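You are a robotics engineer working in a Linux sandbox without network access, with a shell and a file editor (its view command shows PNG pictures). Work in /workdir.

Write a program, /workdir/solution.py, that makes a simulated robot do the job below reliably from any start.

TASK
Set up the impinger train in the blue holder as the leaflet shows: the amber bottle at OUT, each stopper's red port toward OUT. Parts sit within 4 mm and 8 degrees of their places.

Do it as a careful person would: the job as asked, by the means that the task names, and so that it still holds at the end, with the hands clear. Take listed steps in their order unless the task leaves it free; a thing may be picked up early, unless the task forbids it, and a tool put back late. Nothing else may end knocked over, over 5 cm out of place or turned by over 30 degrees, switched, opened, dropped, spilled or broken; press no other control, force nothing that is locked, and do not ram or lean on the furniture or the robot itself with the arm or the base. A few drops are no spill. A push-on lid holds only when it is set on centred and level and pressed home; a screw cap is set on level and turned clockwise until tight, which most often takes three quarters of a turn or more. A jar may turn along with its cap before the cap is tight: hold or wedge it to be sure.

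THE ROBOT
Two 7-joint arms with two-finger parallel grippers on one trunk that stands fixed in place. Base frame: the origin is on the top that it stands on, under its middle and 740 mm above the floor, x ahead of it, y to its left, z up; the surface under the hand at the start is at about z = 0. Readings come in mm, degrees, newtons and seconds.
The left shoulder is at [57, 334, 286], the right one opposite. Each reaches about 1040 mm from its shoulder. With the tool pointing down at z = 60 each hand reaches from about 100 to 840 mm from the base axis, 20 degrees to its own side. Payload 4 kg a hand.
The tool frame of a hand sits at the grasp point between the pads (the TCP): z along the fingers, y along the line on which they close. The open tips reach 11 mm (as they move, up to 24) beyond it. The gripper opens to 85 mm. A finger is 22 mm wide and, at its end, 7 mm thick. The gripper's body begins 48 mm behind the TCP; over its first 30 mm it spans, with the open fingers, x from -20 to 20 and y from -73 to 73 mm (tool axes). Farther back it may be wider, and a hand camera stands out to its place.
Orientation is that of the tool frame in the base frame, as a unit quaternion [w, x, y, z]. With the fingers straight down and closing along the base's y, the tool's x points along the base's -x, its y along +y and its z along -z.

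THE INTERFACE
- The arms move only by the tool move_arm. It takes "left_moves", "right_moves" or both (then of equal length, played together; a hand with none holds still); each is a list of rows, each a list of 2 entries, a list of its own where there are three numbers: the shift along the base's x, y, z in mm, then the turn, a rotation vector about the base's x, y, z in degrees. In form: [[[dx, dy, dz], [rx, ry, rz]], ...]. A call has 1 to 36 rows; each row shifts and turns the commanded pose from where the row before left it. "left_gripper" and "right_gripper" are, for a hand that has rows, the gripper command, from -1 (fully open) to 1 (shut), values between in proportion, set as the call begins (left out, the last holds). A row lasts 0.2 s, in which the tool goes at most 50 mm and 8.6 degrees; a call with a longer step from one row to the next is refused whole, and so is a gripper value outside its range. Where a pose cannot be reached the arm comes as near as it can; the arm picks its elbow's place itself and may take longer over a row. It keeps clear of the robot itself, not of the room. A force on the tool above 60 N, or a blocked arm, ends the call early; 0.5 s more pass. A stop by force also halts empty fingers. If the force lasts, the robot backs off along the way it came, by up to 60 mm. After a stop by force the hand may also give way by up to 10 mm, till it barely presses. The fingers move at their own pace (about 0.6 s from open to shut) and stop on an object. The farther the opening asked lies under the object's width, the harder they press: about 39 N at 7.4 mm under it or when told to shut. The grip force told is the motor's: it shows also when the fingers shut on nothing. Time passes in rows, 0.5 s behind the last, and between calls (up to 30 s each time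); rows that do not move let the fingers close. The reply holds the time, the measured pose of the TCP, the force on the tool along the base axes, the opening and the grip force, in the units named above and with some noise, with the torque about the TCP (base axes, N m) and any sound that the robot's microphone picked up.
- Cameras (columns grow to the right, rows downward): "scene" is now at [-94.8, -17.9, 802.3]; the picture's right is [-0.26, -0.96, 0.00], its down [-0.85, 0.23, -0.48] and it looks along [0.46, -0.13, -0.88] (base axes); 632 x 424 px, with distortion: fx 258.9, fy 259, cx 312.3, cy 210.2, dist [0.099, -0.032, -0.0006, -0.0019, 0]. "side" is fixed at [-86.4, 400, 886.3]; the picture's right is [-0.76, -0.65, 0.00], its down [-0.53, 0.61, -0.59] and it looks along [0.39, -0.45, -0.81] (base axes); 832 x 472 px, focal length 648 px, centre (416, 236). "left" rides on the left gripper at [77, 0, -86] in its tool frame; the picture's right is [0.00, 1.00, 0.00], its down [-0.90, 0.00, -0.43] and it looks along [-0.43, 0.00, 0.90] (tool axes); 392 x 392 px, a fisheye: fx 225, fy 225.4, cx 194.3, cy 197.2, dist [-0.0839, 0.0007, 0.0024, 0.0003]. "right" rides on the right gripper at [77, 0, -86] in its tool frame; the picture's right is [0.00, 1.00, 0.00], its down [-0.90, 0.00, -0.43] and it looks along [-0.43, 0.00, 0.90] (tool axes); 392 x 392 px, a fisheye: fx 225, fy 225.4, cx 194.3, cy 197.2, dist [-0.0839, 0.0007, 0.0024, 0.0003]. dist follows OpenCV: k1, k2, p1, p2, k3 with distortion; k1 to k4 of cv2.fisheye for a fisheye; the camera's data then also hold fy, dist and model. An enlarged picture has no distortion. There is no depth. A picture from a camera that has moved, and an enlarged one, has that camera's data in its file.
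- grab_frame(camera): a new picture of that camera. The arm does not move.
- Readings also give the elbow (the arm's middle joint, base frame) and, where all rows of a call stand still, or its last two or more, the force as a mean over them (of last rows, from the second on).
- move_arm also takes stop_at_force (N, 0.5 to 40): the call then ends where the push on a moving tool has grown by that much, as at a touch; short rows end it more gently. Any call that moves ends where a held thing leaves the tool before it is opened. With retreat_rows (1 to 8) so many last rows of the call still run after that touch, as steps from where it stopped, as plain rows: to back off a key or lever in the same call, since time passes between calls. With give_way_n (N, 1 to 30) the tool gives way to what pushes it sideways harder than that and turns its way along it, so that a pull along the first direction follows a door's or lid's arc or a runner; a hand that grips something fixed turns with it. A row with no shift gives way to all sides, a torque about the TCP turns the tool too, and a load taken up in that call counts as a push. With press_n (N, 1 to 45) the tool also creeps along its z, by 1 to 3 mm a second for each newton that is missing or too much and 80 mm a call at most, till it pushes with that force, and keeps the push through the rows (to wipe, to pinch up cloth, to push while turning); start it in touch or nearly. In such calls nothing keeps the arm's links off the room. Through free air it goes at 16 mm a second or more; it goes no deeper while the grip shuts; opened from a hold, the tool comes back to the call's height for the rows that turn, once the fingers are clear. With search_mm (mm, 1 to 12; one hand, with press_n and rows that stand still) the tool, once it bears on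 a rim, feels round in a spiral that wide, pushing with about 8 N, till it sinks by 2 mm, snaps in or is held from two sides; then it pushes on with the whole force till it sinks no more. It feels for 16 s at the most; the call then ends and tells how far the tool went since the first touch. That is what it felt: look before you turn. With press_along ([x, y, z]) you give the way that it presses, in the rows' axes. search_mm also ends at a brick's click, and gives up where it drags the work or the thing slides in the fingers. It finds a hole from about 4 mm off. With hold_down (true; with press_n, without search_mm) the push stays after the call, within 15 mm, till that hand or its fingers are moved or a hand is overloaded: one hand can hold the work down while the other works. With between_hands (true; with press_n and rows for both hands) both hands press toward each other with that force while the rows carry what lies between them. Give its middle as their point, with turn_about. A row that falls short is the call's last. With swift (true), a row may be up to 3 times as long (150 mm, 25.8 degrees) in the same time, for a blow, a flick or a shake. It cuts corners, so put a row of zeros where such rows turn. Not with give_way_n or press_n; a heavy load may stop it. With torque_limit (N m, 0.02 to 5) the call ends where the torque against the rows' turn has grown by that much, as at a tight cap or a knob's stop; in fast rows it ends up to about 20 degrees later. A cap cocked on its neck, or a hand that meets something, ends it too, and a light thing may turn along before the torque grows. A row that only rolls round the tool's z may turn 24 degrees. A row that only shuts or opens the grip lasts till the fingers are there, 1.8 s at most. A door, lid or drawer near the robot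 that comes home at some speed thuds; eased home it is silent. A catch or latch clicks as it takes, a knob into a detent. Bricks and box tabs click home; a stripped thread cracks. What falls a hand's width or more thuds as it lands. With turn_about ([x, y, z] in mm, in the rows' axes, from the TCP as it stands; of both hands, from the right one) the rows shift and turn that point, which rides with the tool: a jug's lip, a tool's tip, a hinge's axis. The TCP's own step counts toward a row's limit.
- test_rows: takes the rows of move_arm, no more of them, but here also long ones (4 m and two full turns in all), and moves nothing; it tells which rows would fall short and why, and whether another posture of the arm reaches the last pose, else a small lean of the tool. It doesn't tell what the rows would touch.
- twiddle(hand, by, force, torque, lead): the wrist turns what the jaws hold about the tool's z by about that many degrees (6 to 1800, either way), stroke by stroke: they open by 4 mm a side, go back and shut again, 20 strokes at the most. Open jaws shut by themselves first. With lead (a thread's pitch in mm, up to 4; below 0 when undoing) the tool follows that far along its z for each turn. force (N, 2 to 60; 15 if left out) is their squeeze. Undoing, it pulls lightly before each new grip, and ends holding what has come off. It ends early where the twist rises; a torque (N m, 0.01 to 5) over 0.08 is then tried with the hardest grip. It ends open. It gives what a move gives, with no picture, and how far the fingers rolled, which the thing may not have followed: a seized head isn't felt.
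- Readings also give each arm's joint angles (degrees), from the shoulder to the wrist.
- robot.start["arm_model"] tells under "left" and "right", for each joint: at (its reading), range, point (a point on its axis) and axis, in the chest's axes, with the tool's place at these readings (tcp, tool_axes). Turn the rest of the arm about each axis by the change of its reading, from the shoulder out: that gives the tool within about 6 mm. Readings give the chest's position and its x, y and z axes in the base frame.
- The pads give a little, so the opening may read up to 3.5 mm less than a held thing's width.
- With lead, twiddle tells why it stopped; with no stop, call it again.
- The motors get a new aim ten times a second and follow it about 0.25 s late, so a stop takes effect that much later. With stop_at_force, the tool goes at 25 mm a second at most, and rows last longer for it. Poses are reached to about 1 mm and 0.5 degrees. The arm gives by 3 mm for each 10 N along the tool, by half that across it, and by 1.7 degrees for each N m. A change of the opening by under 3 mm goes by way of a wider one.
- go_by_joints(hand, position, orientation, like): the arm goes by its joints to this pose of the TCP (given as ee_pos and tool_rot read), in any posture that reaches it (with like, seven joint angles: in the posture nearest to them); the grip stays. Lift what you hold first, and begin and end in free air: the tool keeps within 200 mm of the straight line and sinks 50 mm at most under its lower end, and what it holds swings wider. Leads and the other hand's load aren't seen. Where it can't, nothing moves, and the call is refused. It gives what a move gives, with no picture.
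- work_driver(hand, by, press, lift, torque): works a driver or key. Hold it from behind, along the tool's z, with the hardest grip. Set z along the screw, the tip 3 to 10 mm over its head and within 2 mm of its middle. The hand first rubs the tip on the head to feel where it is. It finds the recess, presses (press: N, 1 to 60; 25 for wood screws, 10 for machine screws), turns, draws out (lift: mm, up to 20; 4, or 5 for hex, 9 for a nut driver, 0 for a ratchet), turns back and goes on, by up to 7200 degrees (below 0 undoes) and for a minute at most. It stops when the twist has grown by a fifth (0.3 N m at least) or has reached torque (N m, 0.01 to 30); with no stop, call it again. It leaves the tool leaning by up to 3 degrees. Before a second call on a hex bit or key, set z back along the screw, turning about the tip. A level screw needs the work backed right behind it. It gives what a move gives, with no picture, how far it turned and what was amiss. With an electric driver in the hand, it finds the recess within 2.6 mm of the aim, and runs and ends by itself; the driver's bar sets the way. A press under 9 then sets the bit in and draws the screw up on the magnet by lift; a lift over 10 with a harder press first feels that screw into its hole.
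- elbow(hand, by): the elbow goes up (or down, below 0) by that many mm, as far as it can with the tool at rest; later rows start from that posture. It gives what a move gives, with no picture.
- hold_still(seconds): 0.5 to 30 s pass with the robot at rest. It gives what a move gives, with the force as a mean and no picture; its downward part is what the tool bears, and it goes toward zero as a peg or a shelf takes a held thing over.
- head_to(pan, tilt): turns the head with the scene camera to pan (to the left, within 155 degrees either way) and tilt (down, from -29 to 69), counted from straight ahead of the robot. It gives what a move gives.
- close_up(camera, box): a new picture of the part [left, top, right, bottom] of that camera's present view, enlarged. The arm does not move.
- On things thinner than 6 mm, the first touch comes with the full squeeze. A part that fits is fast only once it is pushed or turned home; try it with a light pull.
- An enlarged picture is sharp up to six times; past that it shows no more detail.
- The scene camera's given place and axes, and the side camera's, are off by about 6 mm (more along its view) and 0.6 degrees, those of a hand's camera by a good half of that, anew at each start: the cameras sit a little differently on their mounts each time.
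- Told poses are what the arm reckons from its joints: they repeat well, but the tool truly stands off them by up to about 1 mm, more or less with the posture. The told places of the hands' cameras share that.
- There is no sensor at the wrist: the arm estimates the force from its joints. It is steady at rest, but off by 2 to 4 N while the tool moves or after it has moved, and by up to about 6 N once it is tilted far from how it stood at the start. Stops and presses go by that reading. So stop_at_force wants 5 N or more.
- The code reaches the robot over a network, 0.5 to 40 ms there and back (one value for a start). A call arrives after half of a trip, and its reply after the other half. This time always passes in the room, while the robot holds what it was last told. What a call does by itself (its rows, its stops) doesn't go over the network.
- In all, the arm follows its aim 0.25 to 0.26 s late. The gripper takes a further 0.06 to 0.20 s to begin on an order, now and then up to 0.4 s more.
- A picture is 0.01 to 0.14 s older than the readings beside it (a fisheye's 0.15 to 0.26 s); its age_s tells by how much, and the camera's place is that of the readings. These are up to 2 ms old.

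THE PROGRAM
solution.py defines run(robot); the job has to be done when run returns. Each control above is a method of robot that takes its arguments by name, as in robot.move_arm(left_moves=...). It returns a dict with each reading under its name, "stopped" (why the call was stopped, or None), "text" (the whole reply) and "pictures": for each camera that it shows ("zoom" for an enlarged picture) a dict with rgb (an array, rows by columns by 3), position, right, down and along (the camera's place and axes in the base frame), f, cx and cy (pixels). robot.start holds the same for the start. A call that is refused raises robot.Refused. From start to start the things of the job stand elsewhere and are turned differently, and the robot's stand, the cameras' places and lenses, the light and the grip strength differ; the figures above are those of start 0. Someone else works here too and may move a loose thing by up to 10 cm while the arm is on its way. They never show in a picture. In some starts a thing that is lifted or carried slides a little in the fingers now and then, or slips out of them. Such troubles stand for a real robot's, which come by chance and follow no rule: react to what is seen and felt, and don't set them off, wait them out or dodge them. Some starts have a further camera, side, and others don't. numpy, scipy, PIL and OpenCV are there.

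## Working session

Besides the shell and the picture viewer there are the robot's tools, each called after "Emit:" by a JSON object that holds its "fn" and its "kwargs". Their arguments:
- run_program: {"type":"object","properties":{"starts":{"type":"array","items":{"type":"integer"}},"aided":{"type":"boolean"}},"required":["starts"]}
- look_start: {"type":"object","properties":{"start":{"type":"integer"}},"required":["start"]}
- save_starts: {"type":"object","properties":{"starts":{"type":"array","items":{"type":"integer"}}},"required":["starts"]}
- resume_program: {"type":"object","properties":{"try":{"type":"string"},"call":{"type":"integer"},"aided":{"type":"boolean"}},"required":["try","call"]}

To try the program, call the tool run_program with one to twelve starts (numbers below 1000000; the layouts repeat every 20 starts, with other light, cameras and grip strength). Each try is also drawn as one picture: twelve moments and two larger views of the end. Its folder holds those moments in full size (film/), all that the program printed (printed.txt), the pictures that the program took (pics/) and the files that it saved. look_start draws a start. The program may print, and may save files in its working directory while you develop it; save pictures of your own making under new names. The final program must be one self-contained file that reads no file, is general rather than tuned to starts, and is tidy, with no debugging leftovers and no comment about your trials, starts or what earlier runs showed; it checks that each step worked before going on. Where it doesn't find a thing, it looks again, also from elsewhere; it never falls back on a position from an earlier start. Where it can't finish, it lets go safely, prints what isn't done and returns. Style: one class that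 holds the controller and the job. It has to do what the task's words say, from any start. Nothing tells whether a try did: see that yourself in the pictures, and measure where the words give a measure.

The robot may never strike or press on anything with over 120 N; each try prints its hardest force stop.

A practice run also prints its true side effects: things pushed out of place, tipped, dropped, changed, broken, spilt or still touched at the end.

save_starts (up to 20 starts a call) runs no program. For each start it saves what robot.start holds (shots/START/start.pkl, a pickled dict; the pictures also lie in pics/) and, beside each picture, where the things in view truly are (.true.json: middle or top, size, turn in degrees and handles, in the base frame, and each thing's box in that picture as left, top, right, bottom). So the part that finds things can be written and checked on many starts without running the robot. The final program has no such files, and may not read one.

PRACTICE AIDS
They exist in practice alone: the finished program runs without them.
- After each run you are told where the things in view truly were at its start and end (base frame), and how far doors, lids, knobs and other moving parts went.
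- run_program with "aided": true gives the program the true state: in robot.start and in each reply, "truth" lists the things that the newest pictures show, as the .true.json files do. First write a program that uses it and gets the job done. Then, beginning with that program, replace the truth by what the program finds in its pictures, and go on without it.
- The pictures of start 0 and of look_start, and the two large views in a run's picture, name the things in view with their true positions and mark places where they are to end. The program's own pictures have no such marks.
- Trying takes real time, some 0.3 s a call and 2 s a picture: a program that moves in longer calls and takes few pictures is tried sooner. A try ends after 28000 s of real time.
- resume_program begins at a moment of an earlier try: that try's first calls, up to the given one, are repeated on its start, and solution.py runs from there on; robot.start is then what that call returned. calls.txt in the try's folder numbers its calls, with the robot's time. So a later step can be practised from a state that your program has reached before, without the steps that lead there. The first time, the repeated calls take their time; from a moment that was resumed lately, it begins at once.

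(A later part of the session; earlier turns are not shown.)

```bash
cd /workdir; sed -n 308,570p src/e_job.py
```

```text
        """The parts, and with fixed the robot's own columns, as solids in the base frame."""
        sure = [part for part in self.loose if part.score > 0.42 or part.kind.colour and part.pose[2, 2] > 0.9]
        parts = without(sure + self.seated(until), *skip)
        return ROBOT * fixed + [solid(*apply(part.pose, [s.start, s.start + s.long * s.axes[2]]), max(s.radii))
                                for part in parts for s in part.kind.form.solids]

    def obstacles(self, skip=(), fixed=True, until=None):
        """A function that gives, for each tool pose, how far its balls stay from everything."""
        solids = self.solids(fixed, skip, until)
        starts, axes = np.array([[s.start, s.axes[2]] for s in solids]).reshape(-1, 2, 3).transpose(1, 0, 2)
        halves, radii = np.array([[s.long / 2, max(s.radii)] for s in solids]).reshape(-1, 2).T
        middles, spans = starts + halves[:, None] * axes, (60 + halves + radii)[:, None]
        boxes = [(inverse(thing.pose @ thing.kind.middle), thing.kind.half) for thing in self.fixtures]

        def gaps(poses, balls):
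            points = np.einsum("pij,bj->pbi", poses[:, :3, :3], balls[:, :3]) + poses[:, None, :3, 3]
            gap = points[..., 2] + 8
            for into, half in boxes:
                gap = np.minimum(gap, outside(abs(apply(into, points)) - half))
            points = points.reshape(-1, 3)
            close = ((middles > points.min(0) - spans) & (middles < points.max(0) + spans)).all(1)
            if close.any():
                along = points @ axes[close].T - (middles * axes)[close].sum(1)
                squared = (points ** 2).sum(1)[:, None] - 2 * points @ middles[close].T + (middles[close] ** 2).sum(1)
                side = np.sqrt(np.maximum(squared - along ** 2, 0)) - radii[close]
                away = outside(np.stack([side, abs(along) - halves[close]], -1))
                gap = np.minimum(gap, away.min(1).reshape(gap.shape))
            return (gap - balls[:, 3]).min(1)
        return gaps

    def prepare(self):
        """Takes both hands out of the way and calibrates their cameras."""
        for hand in HANDS:
            self.switch_to(hand)
            self.rise(400 - self.order[2, 3], 40)
        for hand in sorted(HANDS, key=lambda hand: -self.now[f"{hand}_ee_pos"][1] * HANDS[hand]):
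            self.switch_to(hand)
            self.by_joints(self.parking())
        for hand in HANDS:
            self.use(hand)
            self.calibrate()

    def head_on(self, point, radius):
        self.call("head_to", pan=float(bearing(point + 90 * X)), tilt=60)
        self.frame("scene")
        return self.look(point, radius, "scene")

    def find_station(self):
        """Finds the holder, its OUT end and the fixed things around it."""
        for x, y in ((300, -200), (300, 150), (300, -500), (300, 450), (550, -300), (550, 300)):
            holder = holder_in(self.head_on(np.array([x, y, HOLDER_TOP]), 300))
            if holder is not None:
                break
        else:
            raise RuntimeError("the blue holder is not in sight")
        pic = self.head_on(holder[:3, 3], 190)
        holder = next(pose for pose in (holder_in(pic), holder) if pose is not None)
        self.holder = SimpleNamespace(kind=HOLDER, pose=holder)
        self.fixtures = [self.holder]
        for what, guess, radius, reach in ((LEAFLET, shift(0, 200), 380, 140), (PLATE, shift(200), 230, 100)):
            pic_of = self.look(apply(holder @ guess @ what.middle, (0, 0, what.half[2])), radius, "scene")
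            pose = spot(pic_of, what.form, holder @ guess, reach, range(-14, 15, 2), 4)
            if pose is not None or what is LEAFLET:
                self.fixtures.append(SimpleNamespace(kind=what, pose=holder @ guess if pose is None else pose))
        self.fixtures.append(SimpleNamespace(kind=WALL, pose=holder))
        top = apply(holder, HOLDER_TOP * Z)
        for tips in (260, 330):
            exact = holder_in(self.look(top, 150)) if self.go_over(top, tips) else None
            if exact is not None:
                break
        else:
            raise RuntimeError("the hand's camera does not show the holder")
        exact = exact if exact[:3, 0] @ holder[:3, 0] > 0 else exact @ turn(180 * Z)
        for thing in self.fixtures:
            thing.pose = shift(*(exact - holder)[:3, 3]) @ thing.pose
        self.holder.pose = exact if shows_arrow(pic, holder) else exact @ turn(180 * Z)
        self.slots = train(self.holder)
        for slot in self.slots:
            if slot.kind is not TUBE:
                slot.part = SimpleNamespace(kind=FITTED if slot.kind is STOPPER else slot.kind, pose=self.target(slot))

    def note(self, pic, close, fallen):
        """Enters the loose parts in a picture into the map; a close one overrules what was seen before."""
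        gaps, fingers = self.obstacles(self.loose), self.screen()

        def in_sight(point, eye):
            ray = point + np.arange(2, min(eye[2] - point[2], 260), 6)[:, None] * (eye - point) / (eye - point)[2]
            return (length((point - self.holder.pose[:3, 3])[:2]) < 700 and not fingers(point[None], eye)[0]
                    and gaps(np.eye(4)[None], np.pad(ray, ((0, 0), (0, 1))))[0] > 0)

        for old in self.loose * close:
            if in_full(pic, old.kind, old.pose) and in_sight(mark_of(old), pic.eye):
                pose = resting_fit(pic, old.kind, old.pose, 1.5, fingers)
                old.score = min(old.score, agreement(pic, seen_as(old.kind, pose), pose, 1.5, fingers))
        settled = without(KINDS, *[slot.kind for slot in self.slots if not slot.done])
        finds = detect(pic, without(KINDS, *settled), in_sight, fingers, fallen)
        for part in finds:
            rivals = [old for old in self.loose if overlap(part, old)]
            part.misses = max([old.misses for old in rivals if old.kind is part.kind], default=0)
            if all(part.score + 0.25 * (close and old.kind is part.kind) > old.score for old in rivals):
                self.loose = without(self.loose, *rivals) + [part]
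        self.loose = [part for part in self.loose if part.score > 0.3 + 0.3 * any(part.kind is k for k in settled)]
        return [part for part in self.loose if any(part is find for find in finds)]

    def scan(self, point, again):
        """Looks for loose parts around a point of the table."""
        if self.go_over(point, 290):
            self.note(self.look(point, 165), again, again)

    def survey(self, wanted=None):
        """Looks over the table around the holder, from other places each time, until the wanted kind shows."""
        again = self.surveys > 0
        aside = (0, 110, 55, 165)[self.surveys % 4]
        self.surveys += 1
        lanes = np.arange(-440 - 220 * again, 441 + 220 * again, 220) + aside + self.holder.pose[1, 3]
        reaches = np.arange(115 - aside / 2, 620 + 100 * again, 215)
        cells = [np.array([x, y, 20]) for i, y in enumerate(lanes) for x in reaches[::(-1) ** i]]
        leaflets = [inverse(thing.pose) for thing in self.fixtures if thing.kind is LEAFLET]
        for cell in cells[::1 if self.hand == "right" else -1]:
            covered = any(abs(x) < 120 and y > 100 for x, y, _ in (apply(into, cell) for into in leaflets))
            away = cell - self.holder.pose[:3, 3]
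            if not covered and length(away) < 640 and away[0] < 380:
                self.attempt(self.scan, cell, again)
            if any(part.kind is wanted and part.score > 0.45 for part in self.loose):
                return
        tubes = np.array([part.pose[:3, 3] for part in self.loose if part.kind is TUBE and part.pose[2, 2] > 0.9])
        tubes = tubes[length(tubes - np.median(tubes, 0)) < 90] if len(tubes) else tubes
        if len(tubes) > 1 and not any(thing.kind is RACK for thing in self.fixtures):
            along = np.linalg.svd(tubes - tubes.mean(0))[2][0]
            self.fixtures.append(SimpleNamespace(kind=RACK, pose=shift(*tubes.mean(0)[:2]) @ turn(bearing(along) * Z)))

    def doubt(self, part):
        """A cost for trusting a find that is faint, far from the holder or has been missed before."""
        away = length((part.pose - self.holder.pose)[:2, 3])
        return 1500 * max(0, 0.55 - part.score) + 5 * max(0, away - 480) + 300 * part.misses

    def seek(self, slot):
        """A loose part for a slot, seen afresh from above."""
        if self.dropped is not None:
            place, self.dropped = self.dropped, None
            self.scan(np.append(place[:2], 15), True)
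        while True:
            parts = [part for part in self.loose if part.kind is slot.kind]
            if not parts:
                if self.surveys == SURVEYS:
                    raise RuntimeError(f"no {slot.kind.name} is in sight")
                self.survey(slot.kind)
                continue
            parts = sorted(parts, key=self.doubt)[:4]
            part = self.revisit(min(parts, key=lambda p: min(self.plan(p, slot).cost, 500) + self.doubt(p)), slot)
            if part:
                return part

    def revisit(self, part, slot):
        """Looks at a part afresh from above, if need be twice; gives it as it stands now, or None if it is gone."""
        point, way = mark_of(part), self.plan(part, slot)
        like = way.hand and (way.hand, part.pose @ way.grasp)
        for aside in (0, 70)[:1 + (part.score > 0.38)]:
            away = aside * unit((point - self.holder.pose[:3, 3]) * [1, 1, 0])
            if self.go_over(point + away, 215 + 0.4 * point[2], 60, like):
                finds = self.note(self.look(point, 125), True, slot.tries > 1 or part.pose[2, 2] < 0.9)
                finds = [find for find in finds if find.kind is slot.kind]
                if finds:
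                    return min(finds, key=lambda find: length(mark_of(find) - point) - 300 * find.score)
        self.loose = without(self.loose, part)
        return None

    # ------------------------------------------------------------ planning

    def skew(self, part):
        """By how much a seated part has to turn to point toward OUT."""
        return wrap(bearing(self.holder.pose[:3, 0]) - bearing(part.pose[:3, 0]))

    def target(self, slot):
        """Where a slot's part belongs. Going in there, it also draws a slightly skewed stopper straight."""
        mouths = np.array([apply(below.part.pose @ turn(np.clip(self.skew(below.part), -6, 6) * Z), socket)
                           for below, socket in slot.sockets])
        way = bearing(mouths[1] - mouths[0] if len(mouths) > 1 else self.holder.pose[:3, 0])
        return shift(*mouths.mean(0) - slot.depth * Z) @ turn(way * Z)

    def strain(self, hand, tools, width, gaps, rise):
        """How awkward and how tight it is to get to each of these tool poses, and up from there."""
        top = max(rise + 30, 200 - tools[:, 2, 3].min())
        slack = posture(hand, np.array([tools, shift(z=top / 2) @ tools, shift(z=top) @ tools]))[1].min(0)
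        fit = (slack > 0) & (lean_of(tools) < STEEPEST + 4)
        costs = np.where(fit, 4 * np.maximum(0, 12 - slack), np.inf)
        for pose in self.shunned[hand]:
            costs += 150 * (length((tools - pose)[:, :3, 3]) < 70) * (tools[:, :3, 2] @ pose[:3, 2] > 0.97)
        if fit.any():
            tools = tools[fit]
            steps = tools, shift(z=5) @ tools, shift(z=25) @ tools, tools @ shift(z=-25), tools @ shift(z=-50)
            room = gaps(np.vstack(steps), tool_balls(width)).reshape(len(steps), -1)
            costs[fit] += np.where(room.min(0) > 0.3, 2 * np.maximum(0, 8 - room[1:].min(0)) ** 2, np.inf)
        return costs

    def way_in(self, hand, slot, grasp, width, gaps):
        """The cost of the best turn about its axis with which a part, held so, goes into its slot, and that turn.

        It favours a wrist in mid range and a camera on the OUT side, where the train is not built yet.
        """
        spins = np.array([turn(angle * Z) for angle in range(0, 360, slot.kind.period)])
        tools = self.target(slot) @ spins @ grasp
        costs = self.strain(hand, tools, round(width) + RELEASE, gaps, slot.depth)
        costs += abs(posture(hand, tools)[0][:, 6]) / 15 + 8 * (1 - tools[:, :3, 0] @ self.holder.pose[:3, 0])
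        return costs.min(), spins[costs.argmin()]

    def plan(self, part, slot, later=False):
        """The best hand and grasp to take a part to its slot, or to a free spot if none leads there.

        With later, the part is taken only when the slot's turn has come.
        """
        gaps, at_slot = self.obstacles([part], until=slot if later else None), self.obstacles([part], until=slot)
        ways = grasps(part.kind, part.pose)
        tools = np.array([part.pose @ way.grasp for way in ways]).reshape(-1, 4, 4)
        rng = np.random.default_rng(slot.tries)
        options = []
        for hand in HANDS:
            reach = sum(length((thing.pose[:3, 3] - shoulder(hand))[:2]) for thing in (part, self.holder))
            extra = reach / 25 + 10 * (hand != self.hand)
            options += [(way.cost + extra + 25 * part.misses * rng.random(), hand, way)
                        for way, slack in zip(ways, posture(hand, tools)[1]) if slack > 0]
        best = SimpleNamespace(cost=np.inf, hand=None)
        for cost, hand, way in sorted(options, key=lambda option: option[0]):
            if cost >= best.cost:
                break
            cost += self.strain(hand, (part.pose @ way.grasp)[None], way.width + OPENING, gaps, slot.depth)[0]
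            if cost < best.cost:
                cost += min(self.way_in(hand, slot, way.grasp, way.width, at_slot)[0], DETOUR + 3 * lean_of(way.grasp))
                if cost < best.cost:
                    best = SimpleNamespace(**{**vars(way), "cost": cost, "hand": hand})
        return best

    def free_spot(self, slot):
        """A resting pose beside the holder for the held part, from which it can be taken to its slot."""
        held, gaps = self.held, self.obstacles()
        stances = [placed(held.origin, held.origin[2, 3] * Z)] * int(held.origin[2, 2] < 0.9)
        stances += [np.eye(4)] * (held.kind is not TUBE)
        stances += [] if stances else held.kind.rests[1][:1]
        spots = np.array([self.holder.pose @ shift(x, y) for x in range(-320, 321, 40) for y in (-150, -115, 110)])
        spots = spots[(gaps(spots, np.array([[0, 0, 60, 50]])) > 0) & (spots[:, 0, 3] > 150)]
        poses = np.array([spot @ turn(way * Z) @ shift(*-apply(stance, held.point)[:2]) @ stance
                          for spot in spots for way in range(0, 360, 30) for stance in stances]).reshape(-1, 4, 4)
        costs = self.strain(self.hand, poses @ inverse(held.pose), round(held.width) + RELEASE, gaps, 40)
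        costs += np.random.default_rng(slot.tries).uniform(0, 20, len(poses)) + 100 * (poses[:, 2, 2] < 0.9)
        options = [(costs[i] + self.plan(SimpleNamespace(kind=held.kind, pose=poses[i], misses=0), slot, True).cost, i)
                   for i in np.argsort(costs)[:12] if np.isfinite(costs[i])]
        if not options:
            raise RuntimeError(f"there is no room to set the {held.kind.name} down")
        return poses[min(options)[1]]

    # ------------------------------------------------------------ taking and putting

    def grip(self, part, slot):
        """Closes the fingers on a part; returns how it is held."""
        what, way = part.kind, self.plan(part, slot)
        part.misses += 1
        if not way.hand:
            raise RuntimeError(f"the fingers cannot get at the {what.name}")
        self.use(way.hand)
        self.travel(part.pose @ way.grasp @ shift(z=-40), way.width + OPENING)
        before, lying = part.pose, part.pose[2, 2] < 0.9
        spins = [0, -15, 15, 30][:4 if what is BARB else 1]
        turns = grid(spins, [0], [0, -5, 5]) if lying else grid([0], [0], spins)
```

```bash
cd /workdir; cat src/a_geometry.py src/b_vision.py
```

```text
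"""Builds the impinger train in the blue holder.

Lengths are in mm, angles in degrees; a pose is a 4 x 4 matrix. Every part is found by fitting
its outline to the hand cameras' pictures, and is put in by feel.
"""
from contextlib import suppress
from functools import lru_cache
from types import SimpleNamespace

import cv2
import numpy as np
from scipy import ndimage
from scipy.spatial.transform import Rotation

X, Y, Z = np.eye(3)
HANDS = {"left": 1, "right": -1}


# ---------------------------------------------------------------- poses

def shift(x=0.0, y=0.0, z=0.0):
    pose = np.eye(4)
    pose[:3, 3] = x, y, z
    return pose


def turn(vector):
    pose = np.eye(4)
    pose[:3, :3] = cv2.Rodrigues(np.radians(np.asarray(vector, float)))[0]
    return pose


def turn_of(pose):
    return Rotation.from_matrix(pose[:3, :3]).as_rotvec(degrees=True)


def placed(pose, point):
    """The pose's orientation at another point."""
    moved = pose.copy()
    moved[:3, 3] = point
    return moved


def rigid(axes, point):
    """The pose at a point whose axes come nearest to these columns."""
    left, _, right = np.linalg.svd(axes)
    pose = shift(*point)
    pose[:3, :3] = left @ right
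    return pose


def inverse(pose):
    return np.linalg.inv(pose)


def between(start, end, share):
    point = (1 - share) * start[:3, 3] + share * end[:3, 3]
    return rigid((turn(share * turn_of(end @ inverse(start))) @ start)[:3, :3], point)


def apart(a, b):
    """How far two poses differ, a degree counting as 2 mm."""
    return max(length((a - b)[:3, 3]), 2 * length(turn_of(a @ inverse(b))))


def apply(pose, points):
    return np.asarray(points, float) @ pose[:3, :3].T + pose[:3, 3]


def length(vectors):
    return np.linalg.norm(vectors, axis=-1)


def unit(vectors):
    return vectors / (length(vectors)[..., None] + 1e-12)


def bearing(vector):
    return np.degrees(np.arctan2(vector[..., 1], vector[..., 0]))


def angle_between(a, b):
    return np.degrees(np.arccos(np.clip(unit(a) @ unit(b), -1, 1)))


def wrap(angle):
    return (angle + 180) % 360 - 180


def grid(*axes):
    return np.stack(np.meshgrid(*axes, indexing="ij"), -1)


# ---------------------------------------------------------------- shapes

def solid(start, end, radius, end_radius=None, rims=(True, True), corners=0):
    """A cone, cylinder or prism; rims says which of its ends show as an edge."""
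    start, end = np.array(start, float), np.array(end, float)
    axis = unit(end - start)
    u = X if abs(axis[2]) > 0.999 else Y
    return SimpleNamespace(start=start, axes=np.array([u, np.cross(axis, u), axis]), long=length(end - start),
                           radii=(radius, radius if end_radius is None else end_radius), rims=rims, corners=corners)


def lathe(profile, x=0.0):
    """The solids of an upright turned profile of (height, radius)."""
    return [solid((x, 0, z0), (x, 0, z1), r0, r1, rims=(i == 0 or profile[i - 1][0] == z0, True))
            for i, ((z0, r0), (z1, r1)) in enumerate(zip(profile, profile[1:])) if z1 > z0]


def ring(centre, radius):
    angles = np.linspace(0, 2 * np.pi, 49)
    return np.asarray(centre) + radius * (np.outer(np.cos(angles), X) + np.outer(np.sin(angles), Y))


def shape(solids=(), lines=(), details=(), clear=False):
    """What a camera can see of a thing: solids, and further edges as chains of points.

    The details are edges that show only from close by, but also through all solids except the first.
    """
    lines = [np.array(line, float) for line in lines]
    for s in solids:
        angles = np.linspace(0, 2 * np.pi, (s.corners or 48) + 1)
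        spokes = np.outer(np.cos(angles), s.axes[0]) + np.outer(np.sin(angles), s.axes[1])
        s.ends = [s.start + along * s.axes[2] + r * spokes for along, r in zip((0, s.long), s.radii)]
        lines += [end for end, shown in zip(s.ends, s.rims) if shown]
        lines += [np.array(pair) for pair in zip(*s.ends)][:s.corners]
    return SimpleNamespace(solids=solids, lines=lines, details=details, opaque=() if clear else solids, samples={})


def bend_shape():
    solids, arc = [solid((-12, 0, 34), (12, 0, 34), 6.1)], np.radians([0, 22.5, 45, 67.5, 90])
    for side in (-1, 1):
        spine = [(side * 22.5, 0, 1.5)] + [(side * (11.5 + 11 * np.cos(a)), 0, 23 + 11 * np.sin(a)) for a in arc]
        solids += lathe(STEM[:2], side * 22.5)
        solids += [solid(a, b, 3.5, rims=(False, False)) for a, b in zip(spine, spine[1:])]
    return shape(solids, details=[ring((side * 22.5, 0, 14), 3.5) for side in (-1, 1)])


def rests(form, tipped, period=360, spins=(0,)):
    """The poses in which a part rests on the table when it is tipped by this turn."""
    poses = [turn(yaw * Z) @ turn(tipped) @ turn(spin * Z) for yaw in range(0, period, 15) for spin in spins]
    corners = np.vstack([end for s in form.solids for end in s.ends])
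    return [shift(z=-apply(pose, corners)[:, 2].min()) @ pose for pose in poses]


def kind(name, colour, form, width, tips, period, lying):
    """A kind of part. Its first solid has the colour; the fingers hold it over this width with their tips
    at this height. It looks the same after a turn by period, and lying lists how it may lie."""
    mark = form.solids[0].start + form.solids[0].long / 2 * form.solids[0].axes[2]
    return SimpleNamespace(name=name, colour=colour, form=form, mark=mark, width=width, tips=tips, period=period,
                           rests=[rests(form, 0 * Z, period)] + [rests(form, *way) for way in lying])


PITCH, PORT, PLUG, HOLDER_TOP, FLOOR = 62, 8.5, 12, 43, 6
STEM = [(0, 2.5), (1.5, 3.5), (14, 3.5)]
BOTTLE, BAND, MOUTH = lathe([(0, 18), (100, 18)]), ring((0, 0, 86), 18), ring((0, 0, 100), 15.5)
CORK = lathe([(24, 7), (40, 7)], PORT) + lathe([(0, 13.5), (1.5, 15), (12, 15), (12, 19), (23.4, 19)])
TUBE_HEAD = shape(lathe([(100, 7), (116, 7)]), [ring((0, 0, 116), 5.1)])
TUBE_SHAPE = shape(TUBE_HEAD.solids + lathe([(0, 1.2), (4, 3), (100, 3)]), [ring((0, 0, 116), 5.1)])
STOPPER_SHAPE = shape(CORK, [ring((PORT, 0, 40), 5.1), ring((-PORT, 0, 24), 3.4)])
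FITTED_SHAPE = shape(CORK + lathe([(24, 7), (40, 7)], -PORT), [ring((x, 0, 40), 5.1) for x in (-PORT, PORT)])
FILTER_SHAPE = shape(lathe([(20, 11.4), (34.1, 11.4), (37.1, 3), (46, 3)]) + lathe(STEM + [(20, 11.4)]))
BARB_SHAPE = shape([solid((0, 0, 14), (0, 0, 29), 8.08, corners=6)] + lathe(STEM)
                   + lathe([(29, 3.4), (41, 3.4), (45.5, 2.4)]))

CLEAR = kind("clear bottle", None, shape(BOTTLE, [BAND], [MOUTH], clear=True), 36, 64, 15, [(90 * Y, 360)])
AMBER = kind("amber bottle", "amber", shape(BOTTLE, [], [BAND, MOUTH]), 36, 64, 15, [(90 * Y, 360)])
STOPPER = kind("stopper", "red", STOPPER_SHAPE, 38, 12, 360, [(tip * Y, 360, range(0, 360, 45)) for tip in (90, 69)])
FITTED = kind("stopper with its dip tube", "red", FITTED_SHAPE, 38, 13, 360, [])
TUBE = kind("dip tube", "green", TUBE_SHAPE, 14, 102, 15, [(87.6 * Y, 360)])
BEND = kind("glass bend", "yellow", bend_shape(), 12, 23, 180, [(85.5 * X, 360)])
FILTER = kind("inlet filter", "black", FILTER_SHAPE, 22.5, 17, 15, [(90 * Y, 360)])
BARB = kind("hose barb", "yellow", BARB_SHAPE, 16, 15.5, 60, [(90 * Y, 360, (15,))])
KINDS = (CLEAR, AMBER, STOPPER, TUBE, BEND, FILTER, BARB)
TUBE.rests[0] = [shift(z=6)]


# ---------------------------------------------------------------- pictures

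# Each colour's hue, how far the hue may stray, and its least saturation.
HUES = {"red": (357, 14, 0.33), "yellow": (44, 13, 0.5), "amber": (19, 19, 0.42), "green": (140, 35, 0.3),
        "blue": (217, 16, 0.36)}


def picture(rgb, pose, focal, centre):
    return SimpleNamespace(rgb=rgb, pose=pose, eye=pose[:3, 3], focal=focal, centre=np.array(centre, float), maps={})


def camera_pose(data):
    return rigid(np.stack([data["right"], data["down"], data["along"]], 1), data["position"])


def shrunk(pic, factor):
    if factor >= 1:
        return pic
    rgb = cv2.resize(pic.rgb, None, fx=factor, fy=factor, interpolation=cv2.INTER_AREA)
    return picture(rgb, pic.pose, pic.focal * factor, (pic.centre + 0.5) * factor - 0.5)


def project(pic, points):
    seen = (points - pic.eye) @ pic.pose[:3, :3]
    return pic.focal * seen[..., :2] / np.maximum(seen[..., 2:], 1e-3) + pic.centre


def on_level(pic, pixel, height):
    """The point at this height that a pixel shows."""
    ray = pic.pose[:3, :3] @ np.append((pixel - pic.centre) / pic.focal, 1)
    return pic.eye + ray * (height - pic.eye[2]) / ray[2]


def scale_at(pic, point):
    """Pixels to the mm."""
    return pic.focal / max((point - pic.eye) @ pic.pose[:3, 2], 1)


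def within(pic, pixels, border=2):
    return ((pixels >= border) & (pixels <= np.array(pic.rgb.shape[1::-1]) - 1 - border)).all(-1)


def sample(image, pixels):
    pixels = pixels.astype(np.float32)
    return cv2.remap(image, pixels[..., 0], pixels[..., 1], cv2.INTER_LINEAR, borderMode=cv2.BORDER_REPLICATE)


def tones(pic):
    if "tones" not in pic.maps:
        pic.maps["tones"] = np.sqrt(cv2.GaussianBlur(pic.rgb.astype(np.float32), (0, 0), 0.8) + 4)
    return pic.maps["tones"]


def edge_field(pic, blur):
    """How surely an edge runs through each pixel, with its direction as a doubled angle."""
    if blur not in pic.maps:
        gx, gy = cv2.Sobel(tones(pic), -1, 1, 0) / 8, cv2.Sobel(tones(pic), -1, 0, 1) / 8
        power = (gx * gx + gy * gy).sum(2)
        field = np.dstack([(gx * gx - gy * gy).sum(2), (2 * gx * gy).sum(2)]) / (power + 0.12 ** 2)[..., None]
        pic.maps[blur] = cv2.GaussianBlur(field, (0, 0), blur)
    return pic.maps[blur]


def doubled(normals):
    return np.stack([normals[:, 0] ** 2 - normals[:, 1] ** 2, 2 * normals[:, 0] * normals[:, 1]], 1)


def tint(pic, colour):
    """The pixels that have one of the parts' colours."""
    if colour not in pic.maps:
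        hue, saturation, value = cv2.split(cv2.cvtColor(pic.rgb.astype(np.float32) / 255, cv2.COLOR_RGB2HSV))
        if colour == "black":
            scale = scale_at(pic, on_level(pic, np.array(value.shape[::-1]) / 2, 25))
            ground = cv2.medianBlur(pic.rgb.max(2), 2 * round(np.clip(40 * scale, 10, 120)) + 1) / 255
            mask = (value < 0.66 * ground) & (saturation < 0.35)
        else:
            middle, spread, least = HUES[colour]
            mask = (abs(wrap(hue - middle)) < spread) & (saturation > least) & (value > 0.06)
        if colour == "yellow":
            mask |= (abs(hue - 52) < 12) & (saturation > 0.26) & (value > 0.94)  # brass glints
        pic.maps[colour] = mask
    return pic.maps[colour]


# ---------------------------------------------------------------- fitting outlines

def hidden(solids, points, eye):
    """Which points have a solid between them and the eye."""
    ahead = points[:, None] + unit(eye - points)[:, None] * np.geomspace(0.7, 110, 22)[:, None]
    covered = np.zeros(len(points), bool)
    for s in solids:
        local = (ahead - s.start) @ s.axes.T
        share = local[..., 2] / s.long
        radius = (s.radii[0] + share * (s.radii[1] - s.radii[0])) * (0.87 if s.corners else 1) - 0.15
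        covered |= ((abs(share - 0.5) < 0.498) & (local[..., 0] ** 2 + local[..., 1] ** 2 < radius ** 2)).any(1)
    return covered


def spread_along(lines, step):
    points, tangents = [np.zeros((0, 3))], [np.zeros((0, 3))]
    for line in lines:
        run = np.append(0, np.cumsum(length(np.diff(line, axis=0))))
        count = max(1, round(run[-1] / step))
        at = (np.arange(count) + 0.5) * run[-1] / count
        piece = np.searchsorted(run, at) - 1
        tangents.append(unit(line[piece + 1] - line[piece]))
        points.append(line[piece] + tangents[-1] * (at - run[piece])[:, None])
    return np.vstack(points), np.vstack(tangents)


def flanks(solids, eye):
    """The lines along which round solids turn away from the eye."""
    for s in solids:
        x, y, z = s.axes @ (eye - s.start)
        radius = s.radii[0] + z / s.long * (s.radii[1] - s.radii[0])
        if not s.corners and abs(radius) < np.hypot(x, y):
            for side in (-1, 1):
                angle = np.arctan2(y, x) + side * np.arccos(radius / np.hypot(x, y))
                spoke = np.cos(angle) * s.axes[0] + np.sin(angle) * s.axes[1]
                yield np.array([s.start + s.radii[0] * spoke, s.start + s.long * s.axes[2] + s.radii[1] * spoke])


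def outline(pic, form, pose, step, screen=None):
    """The edges that a thing at this pose shows, a step apart: points, pixels, pixel normals and weights."""
    eye = apply(inverse(pose), pic.eye)
    if step not in form.samples:
        form.samples[step] = spread_along(form.lines, step), spread_along(form.details if step < 1.5 else [], step)
    lines, details = form.samples[step]
    points, tangents = map(np.vstack, zip(details, lines, spread_along(flanks(form.solids, eye), step)))
    shown = ~hidden(form.opaque, points, eye)
    shown[:len(details[0])] = ~hidden(form.opaque[:1], details[0], eye)
    points, tangents = apply(pose, points[shown]), tangents[shown] @ pose[:3, :3].T
    pixels = project(pic, points)
    shown = within(pic, pixels)
    if screen is not None:
        shown &= ~screen(points, pic.eye)
    points, tangents, pixels = points[shown], tangents[shown], pixels[shown]
    run = unit(project(pic, points + 0.1 * tangents) - pixels)
    weights = length(np.cross(tangents, unit(points - pic.eye)))
    return points, pixels, np.stack([run[:, 1], -run[:, 0]], 1), weights


def nearest_edges(pic, pixels, normals, reach):
    """How far along each normal the picture's edge lies, and how strong it is."""
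    offsets = np.arange(-reach - 1, reach + 1.01, 0.25)
    across = pixels[:, None] + offsets[:, None] * normals[:, None]
    sideways = normals[:, None, ::-1] * [1, -1]
    profile = sum(sample(tones(pic), across + k * sideways) for k in (-1, 0, 1)) / 3
    slope = 4 * length(ndimage.gaussian_filter1d(profile, 2, axis=1, order=1, mode="nearest"))
    before, here, after = slope[:, :-2], slope[:, 1:-1], slope[:, 2:]
    merit = np.sqrt(here) * ((here >= before) & (here > after)) * np.exp(-(offsets[1:-1] / reach) ** 2)
    best = np.arange(len(pixels)), merit.argmax(1)
    finer = 0.5 * (before - after)[best] / np.minimum((before - 2 * here + after)[best], -1e-9)
    return offsets[1:-1][best[1]] + 0.25 * np.clip(finer, -1, 1), here[best] * (merit[best] > 0)


def align(views, pose, frame, freedom, reaches=(5, 3, 2, 1.5), step=1.0, screen=None):
    """Moves a thing until its outline lies on the edges in the views, given as (picture, shape).

    freedom holds how far it may likely be off: three shifts and three turns about the frame's axes.
    """
    prior = 1 / np.maximum(freedom, 1e-4) ** 2
    change = np.zeros(6)
    moved = pose
    for reach in reaches:
        rows, gaps, trust = [np.zeros((0, 6))], [[]], [[]]
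        for pic, form in views:
            points, pixels, normals, weights = outline(pic, form, moved, step, screen)
            if len(points):
                gap, strength = nearest_edges(pic, pixels, normals, reach)
                pull = np.stack([((project(pic, points + 0.01 * axis) - pixels) * normals).sum(1) * 100
                                 for axis in frame[:3, :3].T], 1)
                arms = apply(inverse(frame), points) - change[:3]
                rows.append(np.hstack([pull, np.radians(np.cross(arms, pull))]))
                gaps.append(gap)
                trust.append(weights * strength ** 2 / (strength ** 2 + 0.15 ** 2))
        rows, gaps, trust = np.vstack(rows), np.concatenate(gaps), np.concatenate(trust)
        delta = np.zeros(6)
        for width in (reach, reach / 2, reach / 3, reach / 3):
            weights = trust / (1 + ((gaps - rows @ delta) / width) ** 2) ** 2
            delta = np.linalg.solve(rows.T @ (weights[:, None] * rows) + np.diag(prior),
                                    rows.T @ (weights * gaps) - prior * change)
        change += delta
        moved = frame @ placed(turn(change[3:]), change[:3]) @ inverse(frame) @ pose
    return rigid(moved[:3, :3], moved[:3, 3])


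def agreement(pic, form, pose, step=1.0, screen=None):
    """The share of a thing's outline that the picture bears out, 0 to 1."""
    _, pixels, normals, weights = outline(pic, form, pose, step, screen)
    if len(pixels) < 8:
        return 0.0
    gap, strength = nearest_edges(pic, pixels, normals, 2)
    field = unit(sample(edge_field(pic, 0.6), (pixels + gap[:, None] * normals)[None])[0])
    along = np.clip((field * doubled(normals)).sum(1), 0, 1) ** 2
    merit = along * np.exp(-0.5 * gap ** 2) * strength ** 2 / (strength ** 2 + 0.08 ** 2)
    return float(weights @ merit / weights.sum())


def best_shift(views, pose, shifts, step, screen=None, blur=1.0):
    """The pose, moved by that one of the shifts which lays its outline best on the edges, with its merit."""
    merit, total = np.zeros(len(shifts)), 1e-6
    for pic, form in views:
        points, _, normals, weights = outline(pic, form, pose, step, screen)
        if len(points) >= 8:
            field = sample(edge_field(pic, blur), project(pic, points + shifts[:, None]))
            merit += field.reshape(len(shifts), -1) @ (doubled(normals) * weights[:, None]).ravel()
            total += weights.sum()
    return merit.max() / total, shift(*shifts[merit.argmax()]) @ pose


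def shifts_within(reach, step):
    """A grid of shifts within a reach along x, y and z."""
    counts = np.ceil(np.divide(reach, step)).astype(int)
    return grid(*[np.arange(-n, n + 1) for n in counts]).reshape(-1, 3) * np.asarray(step, float)


def locate(pic, form, guesses, frame, reach, freedom, screen):
    """Finds a thing in a close picture near one of the guessed poses; gives its pose and a score.

    The frame rides on the thing, which may be off by a reach along its axes.
    """
    coarse = shrunk(pic, 2.2 / scale_at(pic, (guesses[0] @ frame)[:3, 3]))
    shifts = shifts_within(reach, 0.6)
    tries = [best_shift([(coarse, form)], pose, shifts @ (pose @ frame)[:3, :3].T, 1.2, screen) for pose in guesses]
    fits = []
    for _, pose in sorted(tries, key=lambda attempt: -attempt[0])[:5]:
        pose = align([(coarse, form)], pose, pose @ frame, freedom, (3, 2), 1.0, screen)
        pose = align([(pic, form)], pose, pose @ frame, np.multiply(freedom, 0.6), (4, 3, 2), 0.7, screen)
        fits.append((pose, agreement(coarse, form, pose, 1.0, screen)))
    return max(fits, key=lambda fit: fit[1])
```

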